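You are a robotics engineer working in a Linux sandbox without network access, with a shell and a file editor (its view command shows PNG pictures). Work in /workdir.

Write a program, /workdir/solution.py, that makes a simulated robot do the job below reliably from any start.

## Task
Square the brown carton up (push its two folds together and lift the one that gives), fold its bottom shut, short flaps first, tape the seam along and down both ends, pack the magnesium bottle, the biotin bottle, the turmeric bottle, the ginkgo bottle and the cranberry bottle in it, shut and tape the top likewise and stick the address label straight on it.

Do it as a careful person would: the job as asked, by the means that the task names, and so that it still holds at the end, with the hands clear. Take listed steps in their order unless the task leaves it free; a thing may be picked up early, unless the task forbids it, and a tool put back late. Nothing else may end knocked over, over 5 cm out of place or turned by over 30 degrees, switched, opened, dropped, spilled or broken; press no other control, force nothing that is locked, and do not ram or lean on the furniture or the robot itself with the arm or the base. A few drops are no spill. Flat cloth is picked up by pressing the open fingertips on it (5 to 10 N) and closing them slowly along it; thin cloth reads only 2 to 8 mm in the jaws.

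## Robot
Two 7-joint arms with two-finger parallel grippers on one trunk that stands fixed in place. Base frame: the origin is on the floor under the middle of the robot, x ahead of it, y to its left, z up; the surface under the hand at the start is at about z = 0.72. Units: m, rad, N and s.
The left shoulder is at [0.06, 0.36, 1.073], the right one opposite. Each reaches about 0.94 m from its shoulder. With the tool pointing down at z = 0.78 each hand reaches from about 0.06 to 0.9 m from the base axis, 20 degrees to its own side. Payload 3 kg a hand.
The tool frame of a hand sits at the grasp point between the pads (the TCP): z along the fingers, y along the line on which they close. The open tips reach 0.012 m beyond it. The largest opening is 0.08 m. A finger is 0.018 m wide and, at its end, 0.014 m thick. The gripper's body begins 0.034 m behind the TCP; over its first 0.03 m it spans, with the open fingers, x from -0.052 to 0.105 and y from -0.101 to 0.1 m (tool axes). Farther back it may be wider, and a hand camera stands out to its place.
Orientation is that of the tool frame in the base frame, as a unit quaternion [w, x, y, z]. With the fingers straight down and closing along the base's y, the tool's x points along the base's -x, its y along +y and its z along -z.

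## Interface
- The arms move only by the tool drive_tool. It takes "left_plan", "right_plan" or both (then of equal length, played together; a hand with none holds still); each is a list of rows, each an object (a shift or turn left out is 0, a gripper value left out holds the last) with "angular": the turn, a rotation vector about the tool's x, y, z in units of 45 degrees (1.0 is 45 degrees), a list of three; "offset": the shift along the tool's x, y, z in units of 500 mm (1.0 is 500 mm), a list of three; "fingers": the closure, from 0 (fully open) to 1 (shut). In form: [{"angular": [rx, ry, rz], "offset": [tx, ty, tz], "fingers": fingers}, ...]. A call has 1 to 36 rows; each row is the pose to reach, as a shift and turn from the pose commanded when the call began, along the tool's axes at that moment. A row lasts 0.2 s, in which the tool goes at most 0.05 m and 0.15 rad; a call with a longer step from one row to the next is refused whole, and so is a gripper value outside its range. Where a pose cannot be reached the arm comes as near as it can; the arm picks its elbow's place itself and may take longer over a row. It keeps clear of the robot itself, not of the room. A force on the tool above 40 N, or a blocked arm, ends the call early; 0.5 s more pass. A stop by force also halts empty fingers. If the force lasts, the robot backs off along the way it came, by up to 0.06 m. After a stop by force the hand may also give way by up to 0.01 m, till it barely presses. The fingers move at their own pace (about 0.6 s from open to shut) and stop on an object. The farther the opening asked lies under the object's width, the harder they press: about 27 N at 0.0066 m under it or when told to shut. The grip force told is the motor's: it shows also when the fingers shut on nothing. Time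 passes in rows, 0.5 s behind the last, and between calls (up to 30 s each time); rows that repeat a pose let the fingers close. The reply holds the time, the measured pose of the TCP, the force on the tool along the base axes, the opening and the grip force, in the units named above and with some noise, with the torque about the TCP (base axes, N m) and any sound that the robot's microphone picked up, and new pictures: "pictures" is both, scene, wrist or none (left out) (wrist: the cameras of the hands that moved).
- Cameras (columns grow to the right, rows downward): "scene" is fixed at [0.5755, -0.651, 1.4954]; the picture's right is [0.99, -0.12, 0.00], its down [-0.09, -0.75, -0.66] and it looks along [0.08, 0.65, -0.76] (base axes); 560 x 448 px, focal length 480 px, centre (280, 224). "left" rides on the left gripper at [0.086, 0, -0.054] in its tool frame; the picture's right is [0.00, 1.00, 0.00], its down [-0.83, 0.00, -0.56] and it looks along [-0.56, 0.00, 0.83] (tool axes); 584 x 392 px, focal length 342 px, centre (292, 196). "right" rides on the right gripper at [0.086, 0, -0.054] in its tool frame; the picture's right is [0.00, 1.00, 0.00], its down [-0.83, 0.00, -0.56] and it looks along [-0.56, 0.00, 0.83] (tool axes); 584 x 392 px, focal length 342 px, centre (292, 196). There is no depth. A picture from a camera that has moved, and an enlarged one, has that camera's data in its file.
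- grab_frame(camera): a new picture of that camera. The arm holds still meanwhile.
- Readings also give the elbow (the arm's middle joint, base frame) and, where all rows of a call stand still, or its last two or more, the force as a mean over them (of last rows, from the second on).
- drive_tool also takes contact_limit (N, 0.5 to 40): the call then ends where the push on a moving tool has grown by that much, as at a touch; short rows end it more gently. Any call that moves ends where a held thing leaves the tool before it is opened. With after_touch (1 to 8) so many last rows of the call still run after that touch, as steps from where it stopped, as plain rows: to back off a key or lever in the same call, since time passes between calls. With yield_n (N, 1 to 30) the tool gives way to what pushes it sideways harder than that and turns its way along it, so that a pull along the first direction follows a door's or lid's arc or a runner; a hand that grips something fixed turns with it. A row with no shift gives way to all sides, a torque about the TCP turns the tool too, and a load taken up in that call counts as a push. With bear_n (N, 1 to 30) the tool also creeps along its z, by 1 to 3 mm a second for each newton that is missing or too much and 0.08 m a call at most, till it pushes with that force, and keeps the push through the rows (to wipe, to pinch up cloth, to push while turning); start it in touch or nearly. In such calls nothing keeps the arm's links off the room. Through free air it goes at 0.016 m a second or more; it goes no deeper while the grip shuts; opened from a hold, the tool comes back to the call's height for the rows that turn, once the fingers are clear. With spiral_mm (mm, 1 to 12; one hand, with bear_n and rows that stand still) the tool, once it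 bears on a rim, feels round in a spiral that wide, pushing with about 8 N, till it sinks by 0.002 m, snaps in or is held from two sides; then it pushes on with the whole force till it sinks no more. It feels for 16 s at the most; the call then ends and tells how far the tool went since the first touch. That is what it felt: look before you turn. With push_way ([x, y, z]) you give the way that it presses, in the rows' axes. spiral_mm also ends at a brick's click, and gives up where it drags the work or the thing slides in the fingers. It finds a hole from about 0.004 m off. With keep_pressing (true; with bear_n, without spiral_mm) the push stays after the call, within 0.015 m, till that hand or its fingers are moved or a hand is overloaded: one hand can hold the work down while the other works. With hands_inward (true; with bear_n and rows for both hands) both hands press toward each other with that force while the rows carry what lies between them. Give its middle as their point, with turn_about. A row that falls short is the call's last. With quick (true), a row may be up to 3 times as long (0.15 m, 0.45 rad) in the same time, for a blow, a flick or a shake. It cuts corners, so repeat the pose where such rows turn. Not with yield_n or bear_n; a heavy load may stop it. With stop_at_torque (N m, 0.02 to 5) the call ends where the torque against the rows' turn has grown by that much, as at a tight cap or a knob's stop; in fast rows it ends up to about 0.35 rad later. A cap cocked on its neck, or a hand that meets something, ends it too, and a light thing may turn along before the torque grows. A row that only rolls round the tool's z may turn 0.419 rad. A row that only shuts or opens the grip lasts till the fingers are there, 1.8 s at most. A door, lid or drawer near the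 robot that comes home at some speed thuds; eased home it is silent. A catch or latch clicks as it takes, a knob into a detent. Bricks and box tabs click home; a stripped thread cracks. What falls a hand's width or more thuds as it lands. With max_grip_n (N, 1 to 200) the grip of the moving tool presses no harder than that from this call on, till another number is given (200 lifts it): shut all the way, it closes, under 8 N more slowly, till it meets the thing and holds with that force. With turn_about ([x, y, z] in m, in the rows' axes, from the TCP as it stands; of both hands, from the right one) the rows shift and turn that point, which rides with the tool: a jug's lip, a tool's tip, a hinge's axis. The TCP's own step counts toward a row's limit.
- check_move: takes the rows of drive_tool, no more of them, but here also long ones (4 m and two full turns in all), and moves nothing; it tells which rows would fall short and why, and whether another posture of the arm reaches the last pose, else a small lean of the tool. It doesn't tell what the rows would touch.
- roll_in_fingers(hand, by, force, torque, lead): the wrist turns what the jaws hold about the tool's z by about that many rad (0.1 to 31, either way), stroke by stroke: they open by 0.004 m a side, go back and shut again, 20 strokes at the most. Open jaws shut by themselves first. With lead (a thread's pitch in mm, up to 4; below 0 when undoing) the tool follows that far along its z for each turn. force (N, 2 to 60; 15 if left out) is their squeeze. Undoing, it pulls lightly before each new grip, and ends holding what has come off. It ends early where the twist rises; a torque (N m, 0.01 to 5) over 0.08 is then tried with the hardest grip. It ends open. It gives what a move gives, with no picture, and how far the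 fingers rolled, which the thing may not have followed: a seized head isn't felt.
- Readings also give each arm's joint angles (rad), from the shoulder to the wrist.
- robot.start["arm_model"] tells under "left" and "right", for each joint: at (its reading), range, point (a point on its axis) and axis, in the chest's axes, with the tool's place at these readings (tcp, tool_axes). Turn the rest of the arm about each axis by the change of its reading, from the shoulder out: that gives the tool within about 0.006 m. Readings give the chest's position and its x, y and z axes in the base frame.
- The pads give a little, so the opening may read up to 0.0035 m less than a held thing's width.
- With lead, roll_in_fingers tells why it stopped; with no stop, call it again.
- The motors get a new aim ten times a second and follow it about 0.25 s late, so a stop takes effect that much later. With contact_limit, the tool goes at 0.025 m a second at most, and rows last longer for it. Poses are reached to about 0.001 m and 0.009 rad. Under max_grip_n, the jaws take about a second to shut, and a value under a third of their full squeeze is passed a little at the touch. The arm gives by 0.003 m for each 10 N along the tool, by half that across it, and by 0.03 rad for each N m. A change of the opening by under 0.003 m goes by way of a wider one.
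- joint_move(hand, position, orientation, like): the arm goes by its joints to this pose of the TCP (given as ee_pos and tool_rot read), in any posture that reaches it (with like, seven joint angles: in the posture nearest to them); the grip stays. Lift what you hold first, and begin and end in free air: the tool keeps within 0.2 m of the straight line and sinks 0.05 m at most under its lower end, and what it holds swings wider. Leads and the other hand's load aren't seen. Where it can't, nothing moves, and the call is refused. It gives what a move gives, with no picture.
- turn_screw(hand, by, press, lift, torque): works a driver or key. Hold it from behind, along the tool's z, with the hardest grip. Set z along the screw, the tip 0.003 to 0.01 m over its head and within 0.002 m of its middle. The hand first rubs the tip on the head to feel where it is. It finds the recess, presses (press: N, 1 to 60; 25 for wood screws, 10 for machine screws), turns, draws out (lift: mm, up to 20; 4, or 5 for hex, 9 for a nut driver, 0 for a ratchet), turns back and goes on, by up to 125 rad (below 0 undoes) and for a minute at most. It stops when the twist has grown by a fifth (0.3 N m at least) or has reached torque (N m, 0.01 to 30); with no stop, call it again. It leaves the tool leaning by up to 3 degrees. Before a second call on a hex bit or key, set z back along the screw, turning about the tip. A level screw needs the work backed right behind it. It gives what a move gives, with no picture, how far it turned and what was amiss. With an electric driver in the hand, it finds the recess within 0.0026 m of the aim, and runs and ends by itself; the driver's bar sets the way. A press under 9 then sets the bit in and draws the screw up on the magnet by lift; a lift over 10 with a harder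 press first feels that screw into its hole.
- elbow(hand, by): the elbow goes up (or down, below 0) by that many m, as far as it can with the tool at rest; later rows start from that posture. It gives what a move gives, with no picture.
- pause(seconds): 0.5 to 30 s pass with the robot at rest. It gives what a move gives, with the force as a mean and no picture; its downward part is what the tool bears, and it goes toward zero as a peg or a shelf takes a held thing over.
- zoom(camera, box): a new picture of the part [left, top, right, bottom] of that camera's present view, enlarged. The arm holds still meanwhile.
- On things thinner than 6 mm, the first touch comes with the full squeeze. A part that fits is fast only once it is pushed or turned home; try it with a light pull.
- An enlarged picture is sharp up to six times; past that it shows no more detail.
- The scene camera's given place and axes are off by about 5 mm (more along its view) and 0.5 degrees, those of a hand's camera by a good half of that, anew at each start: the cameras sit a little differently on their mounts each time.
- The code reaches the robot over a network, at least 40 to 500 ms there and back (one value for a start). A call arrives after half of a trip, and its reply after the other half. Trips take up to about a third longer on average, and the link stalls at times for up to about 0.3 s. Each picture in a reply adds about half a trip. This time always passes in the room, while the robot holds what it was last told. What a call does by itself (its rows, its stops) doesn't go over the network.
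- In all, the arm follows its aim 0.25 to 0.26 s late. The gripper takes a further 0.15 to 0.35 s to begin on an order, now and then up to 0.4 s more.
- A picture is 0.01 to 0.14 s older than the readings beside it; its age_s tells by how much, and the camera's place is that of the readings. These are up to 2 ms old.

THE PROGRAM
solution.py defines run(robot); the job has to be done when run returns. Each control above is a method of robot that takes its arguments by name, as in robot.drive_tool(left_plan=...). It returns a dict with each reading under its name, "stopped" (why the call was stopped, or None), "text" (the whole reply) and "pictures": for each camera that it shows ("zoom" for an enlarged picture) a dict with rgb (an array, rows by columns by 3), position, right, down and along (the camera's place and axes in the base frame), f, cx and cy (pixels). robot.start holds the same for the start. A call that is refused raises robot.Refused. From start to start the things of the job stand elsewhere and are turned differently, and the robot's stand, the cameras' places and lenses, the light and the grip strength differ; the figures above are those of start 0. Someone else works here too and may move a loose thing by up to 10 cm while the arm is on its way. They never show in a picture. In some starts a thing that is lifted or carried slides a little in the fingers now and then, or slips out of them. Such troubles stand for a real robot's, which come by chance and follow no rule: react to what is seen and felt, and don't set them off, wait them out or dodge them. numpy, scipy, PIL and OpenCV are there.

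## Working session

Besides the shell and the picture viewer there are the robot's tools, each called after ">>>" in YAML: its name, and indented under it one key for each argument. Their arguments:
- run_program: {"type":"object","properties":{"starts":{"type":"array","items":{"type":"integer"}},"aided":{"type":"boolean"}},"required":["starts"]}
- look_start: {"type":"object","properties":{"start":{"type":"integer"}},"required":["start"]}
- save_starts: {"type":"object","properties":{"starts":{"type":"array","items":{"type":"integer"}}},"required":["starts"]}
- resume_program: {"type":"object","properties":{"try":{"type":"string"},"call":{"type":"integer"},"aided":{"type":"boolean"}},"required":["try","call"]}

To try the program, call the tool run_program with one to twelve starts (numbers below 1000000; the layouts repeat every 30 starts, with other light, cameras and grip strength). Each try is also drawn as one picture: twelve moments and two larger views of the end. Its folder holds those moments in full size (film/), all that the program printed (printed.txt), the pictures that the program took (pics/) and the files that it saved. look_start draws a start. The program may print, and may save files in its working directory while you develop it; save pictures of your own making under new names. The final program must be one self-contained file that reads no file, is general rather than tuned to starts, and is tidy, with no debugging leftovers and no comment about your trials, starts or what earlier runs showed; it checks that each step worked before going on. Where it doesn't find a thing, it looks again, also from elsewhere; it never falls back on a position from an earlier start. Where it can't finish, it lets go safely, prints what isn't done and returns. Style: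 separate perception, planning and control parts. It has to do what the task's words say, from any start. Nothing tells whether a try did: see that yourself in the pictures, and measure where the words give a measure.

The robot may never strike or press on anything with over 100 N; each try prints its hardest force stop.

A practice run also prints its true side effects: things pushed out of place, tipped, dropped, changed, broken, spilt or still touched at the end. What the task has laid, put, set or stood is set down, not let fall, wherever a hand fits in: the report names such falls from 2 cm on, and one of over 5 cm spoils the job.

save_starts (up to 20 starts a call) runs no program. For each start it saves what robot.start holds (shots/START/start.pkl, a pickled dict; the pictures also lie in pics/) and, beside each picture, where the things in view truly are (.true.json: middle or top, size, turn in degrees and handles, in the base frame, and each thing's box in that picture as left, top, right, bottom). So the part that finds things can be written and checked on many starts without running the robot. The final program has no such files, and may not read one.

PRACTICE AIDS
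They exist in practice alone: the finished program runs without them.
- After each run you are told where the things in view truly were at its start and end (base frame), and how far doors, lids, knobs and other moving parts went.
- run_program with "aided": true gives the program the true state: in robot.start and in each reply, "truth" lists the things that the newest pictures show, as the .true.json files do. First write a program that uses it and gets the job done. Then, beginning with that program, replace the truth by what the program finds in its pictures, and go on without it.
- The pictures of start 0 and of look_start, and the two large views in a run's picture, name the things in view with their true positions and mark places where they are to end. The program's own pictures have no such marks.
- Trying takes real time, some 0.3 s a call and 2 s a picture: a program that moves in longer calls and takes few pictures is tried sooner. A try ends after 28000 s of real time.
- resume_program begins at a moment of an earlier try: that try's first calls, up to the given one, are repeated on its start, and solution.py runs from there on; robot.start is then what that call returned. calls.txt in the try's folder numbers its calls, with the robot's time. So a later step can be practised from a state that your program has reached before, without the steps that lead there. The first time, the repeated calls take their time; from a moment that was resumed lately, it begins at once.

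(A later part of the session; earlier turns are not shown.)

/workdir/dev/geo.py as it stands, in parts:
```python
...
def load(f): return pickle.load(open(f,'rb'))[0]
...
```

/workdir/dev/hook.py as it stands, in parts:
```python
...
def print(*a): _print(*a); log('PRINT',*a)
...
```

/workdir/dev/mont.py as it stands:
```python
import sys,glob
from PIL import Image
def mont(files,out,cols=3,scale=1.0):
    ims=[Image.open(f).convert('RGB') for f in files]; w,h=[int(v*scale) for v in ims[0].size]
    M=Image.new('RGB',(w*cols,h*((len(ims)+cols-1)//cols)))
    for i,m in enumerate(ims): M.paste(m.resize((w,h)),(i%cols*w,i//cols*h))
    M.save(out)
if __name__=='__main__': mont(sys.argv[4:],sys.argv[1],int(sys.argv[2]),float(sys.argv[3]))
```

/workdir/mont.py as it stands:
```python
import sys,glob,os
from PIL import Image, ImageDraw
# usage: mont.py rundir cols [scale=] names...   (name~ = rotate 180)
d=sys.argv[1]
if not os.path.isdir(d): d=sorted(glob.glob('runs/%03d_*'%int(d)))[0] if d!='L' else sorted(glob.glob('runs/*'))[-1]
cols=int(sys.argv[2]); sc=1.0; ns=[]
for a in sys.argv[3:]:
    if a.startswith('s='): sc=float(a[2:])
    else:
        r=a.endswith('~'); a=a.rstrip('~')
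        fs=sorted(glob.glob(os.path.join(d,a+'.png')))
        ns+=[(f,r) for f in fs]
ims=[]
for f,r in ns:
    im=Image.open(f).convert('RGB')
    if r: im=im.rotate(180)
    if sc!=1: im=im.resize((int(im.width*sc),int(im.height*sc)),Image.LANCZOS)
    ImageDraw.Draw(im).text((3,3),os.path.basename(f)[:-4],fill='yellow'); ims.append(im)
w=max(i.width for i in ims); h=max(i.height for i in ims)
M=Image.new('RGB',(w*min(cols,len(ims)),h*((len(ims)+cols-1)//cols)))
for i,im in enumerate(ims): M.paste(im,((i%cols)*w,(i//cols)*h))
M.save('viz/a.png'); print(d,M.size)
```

View /tmp/a.png

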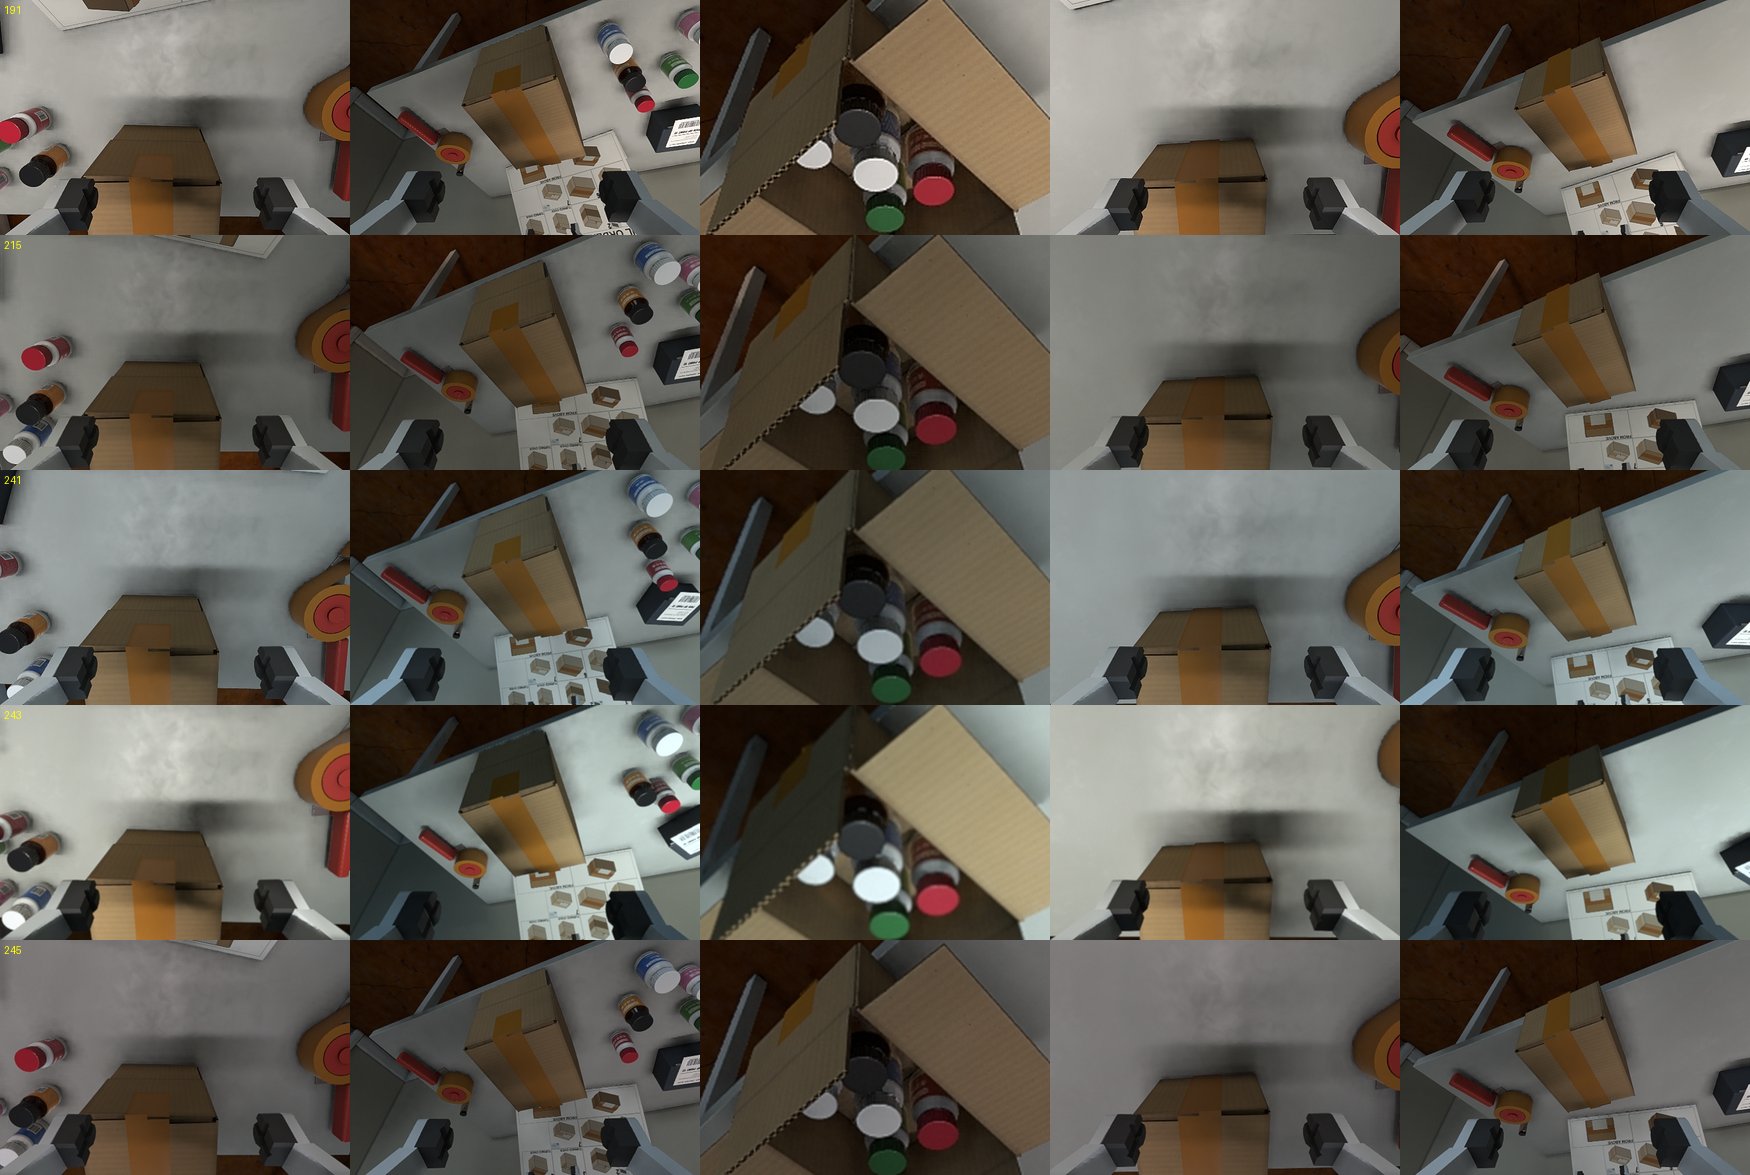

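View /tmp/b.png

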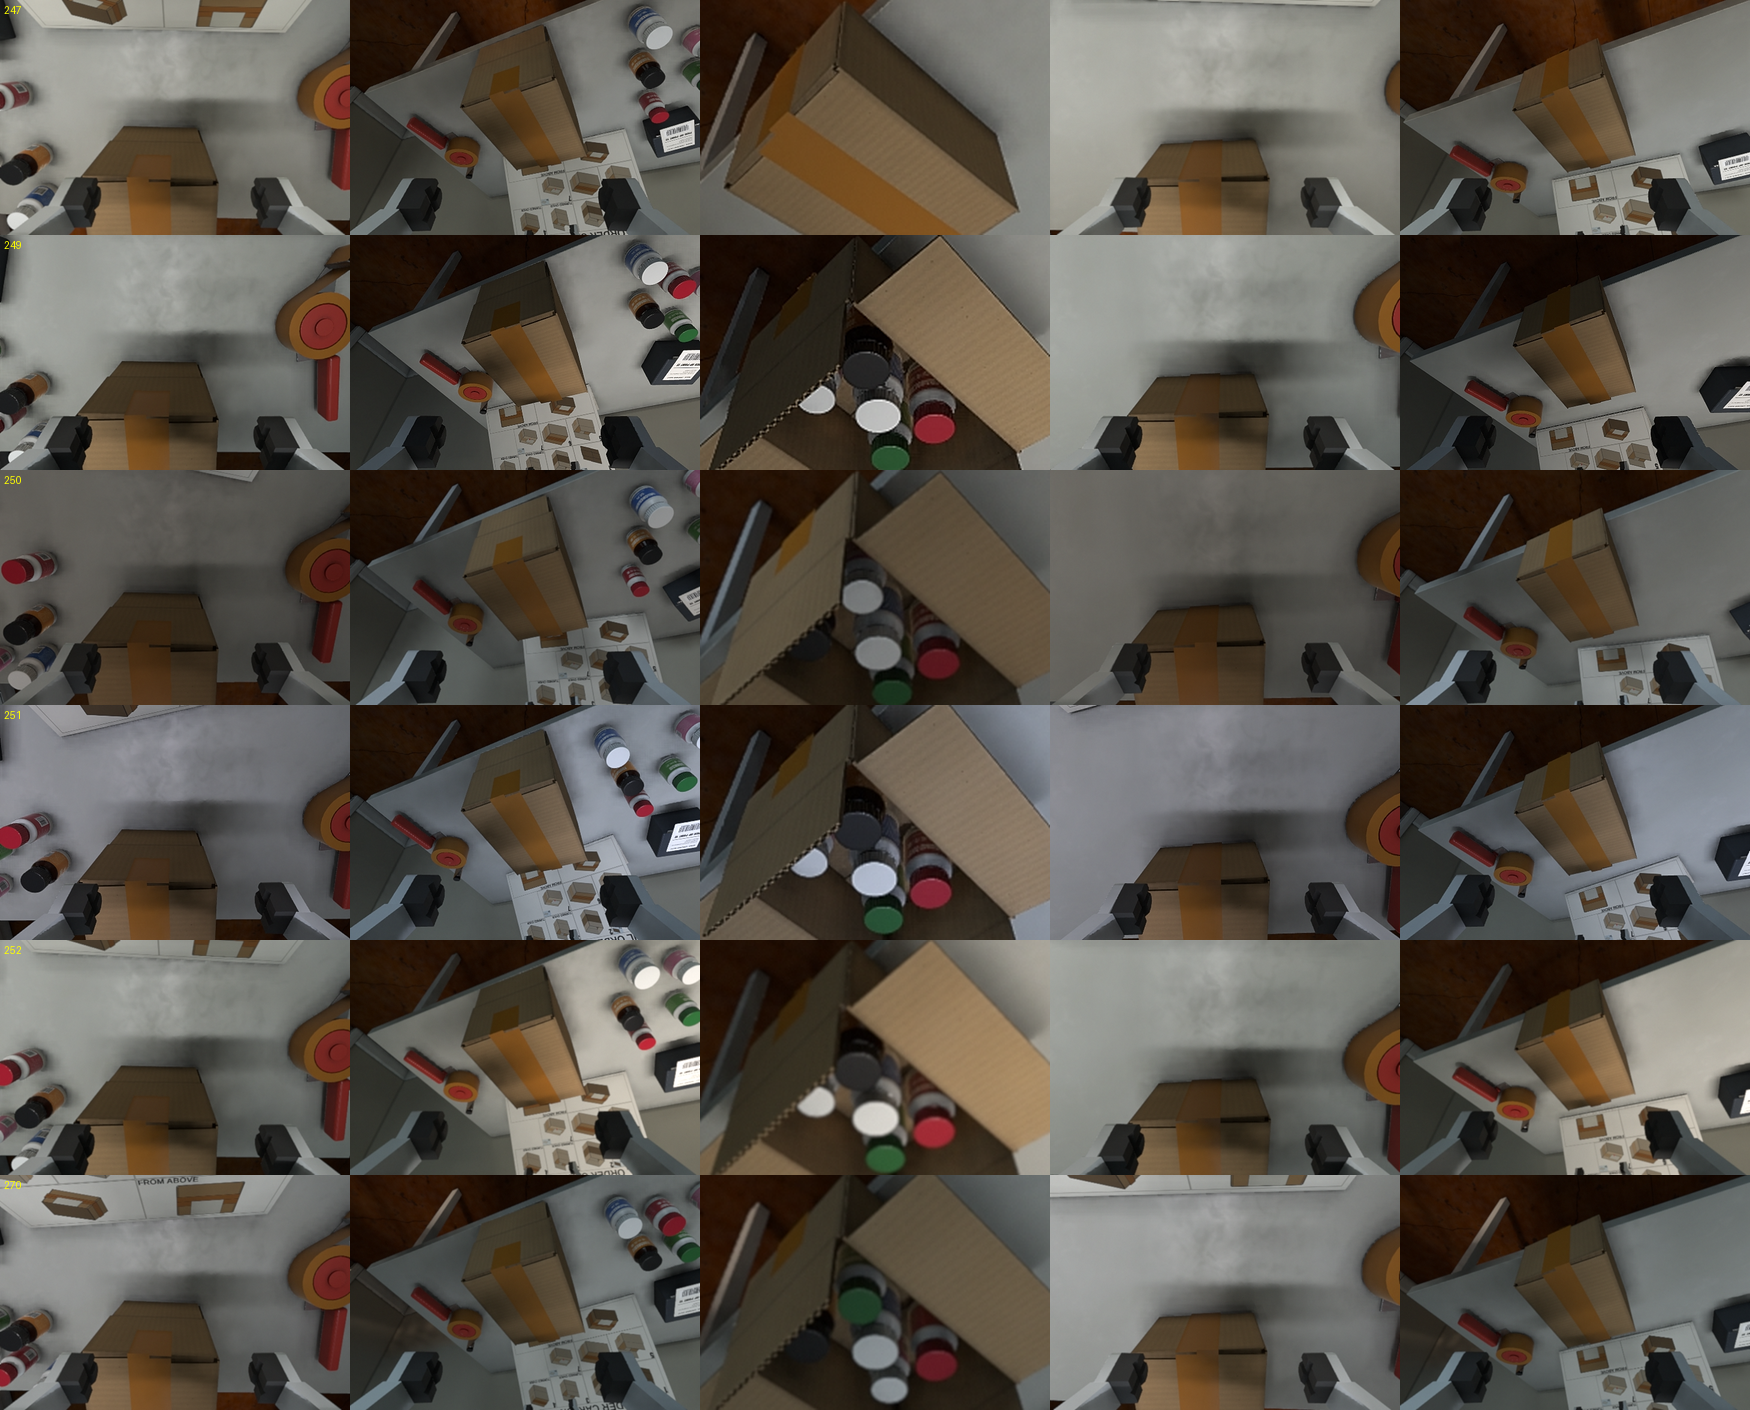

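View /tmp/c.png

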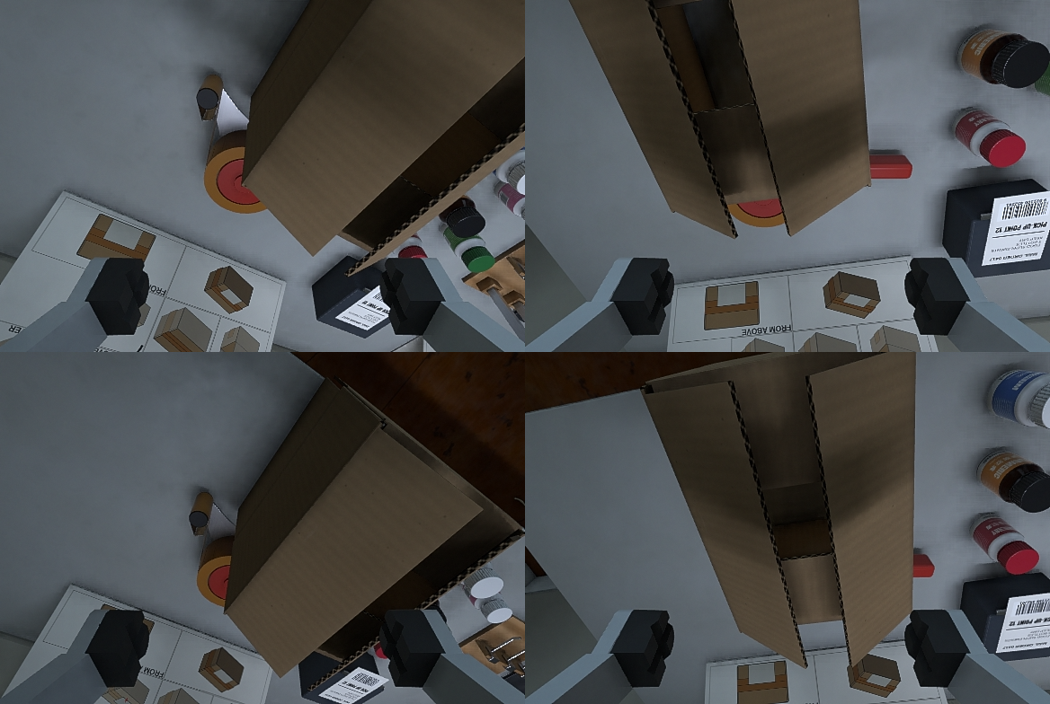

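```bash
cd /workdir; python3 - <<'E'
import glob,sys,json
sys.path.insert(0,'/workdir/dev')
from mont import mont
P=sorted((f for f in glob.glob('/workdir/runs/094_start247/pics/*_left.png')),key=lambda f:int(f.split('/')[-1].split('_')[0]))
L=[f for f in P if abs(json.load(open(f[:-4]+'.json'))['position'][2]-1.15)<.012 and 330<int(f.split('/')[-1].split('_')[0])<600]
print([f[-12:] for f in L]); mont(L[-4:],'/tmp/c.png',2,1.0)
E
cmp solution.py dev/final_094.py && echo unchanged
```

```text
['384_left.png', '412_left.png', '522_left.png', '540_left.png', '552_left.png']
unchanged
```

View /tmp/c.png

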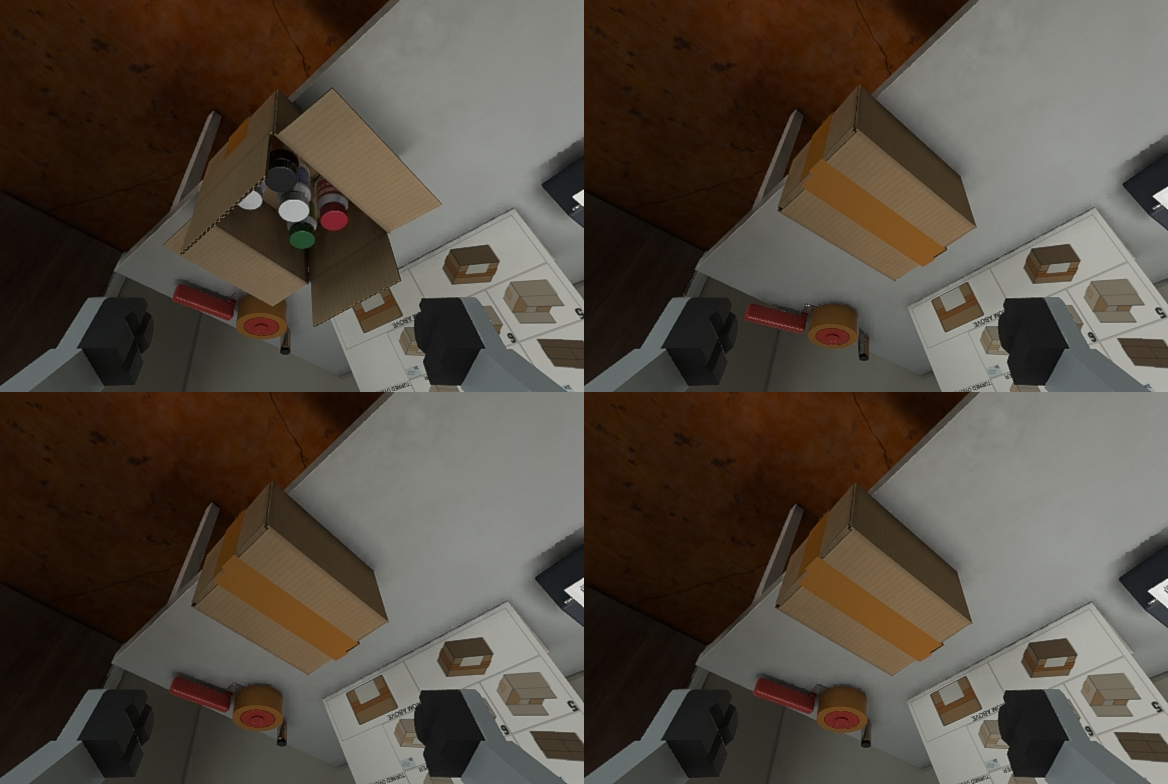

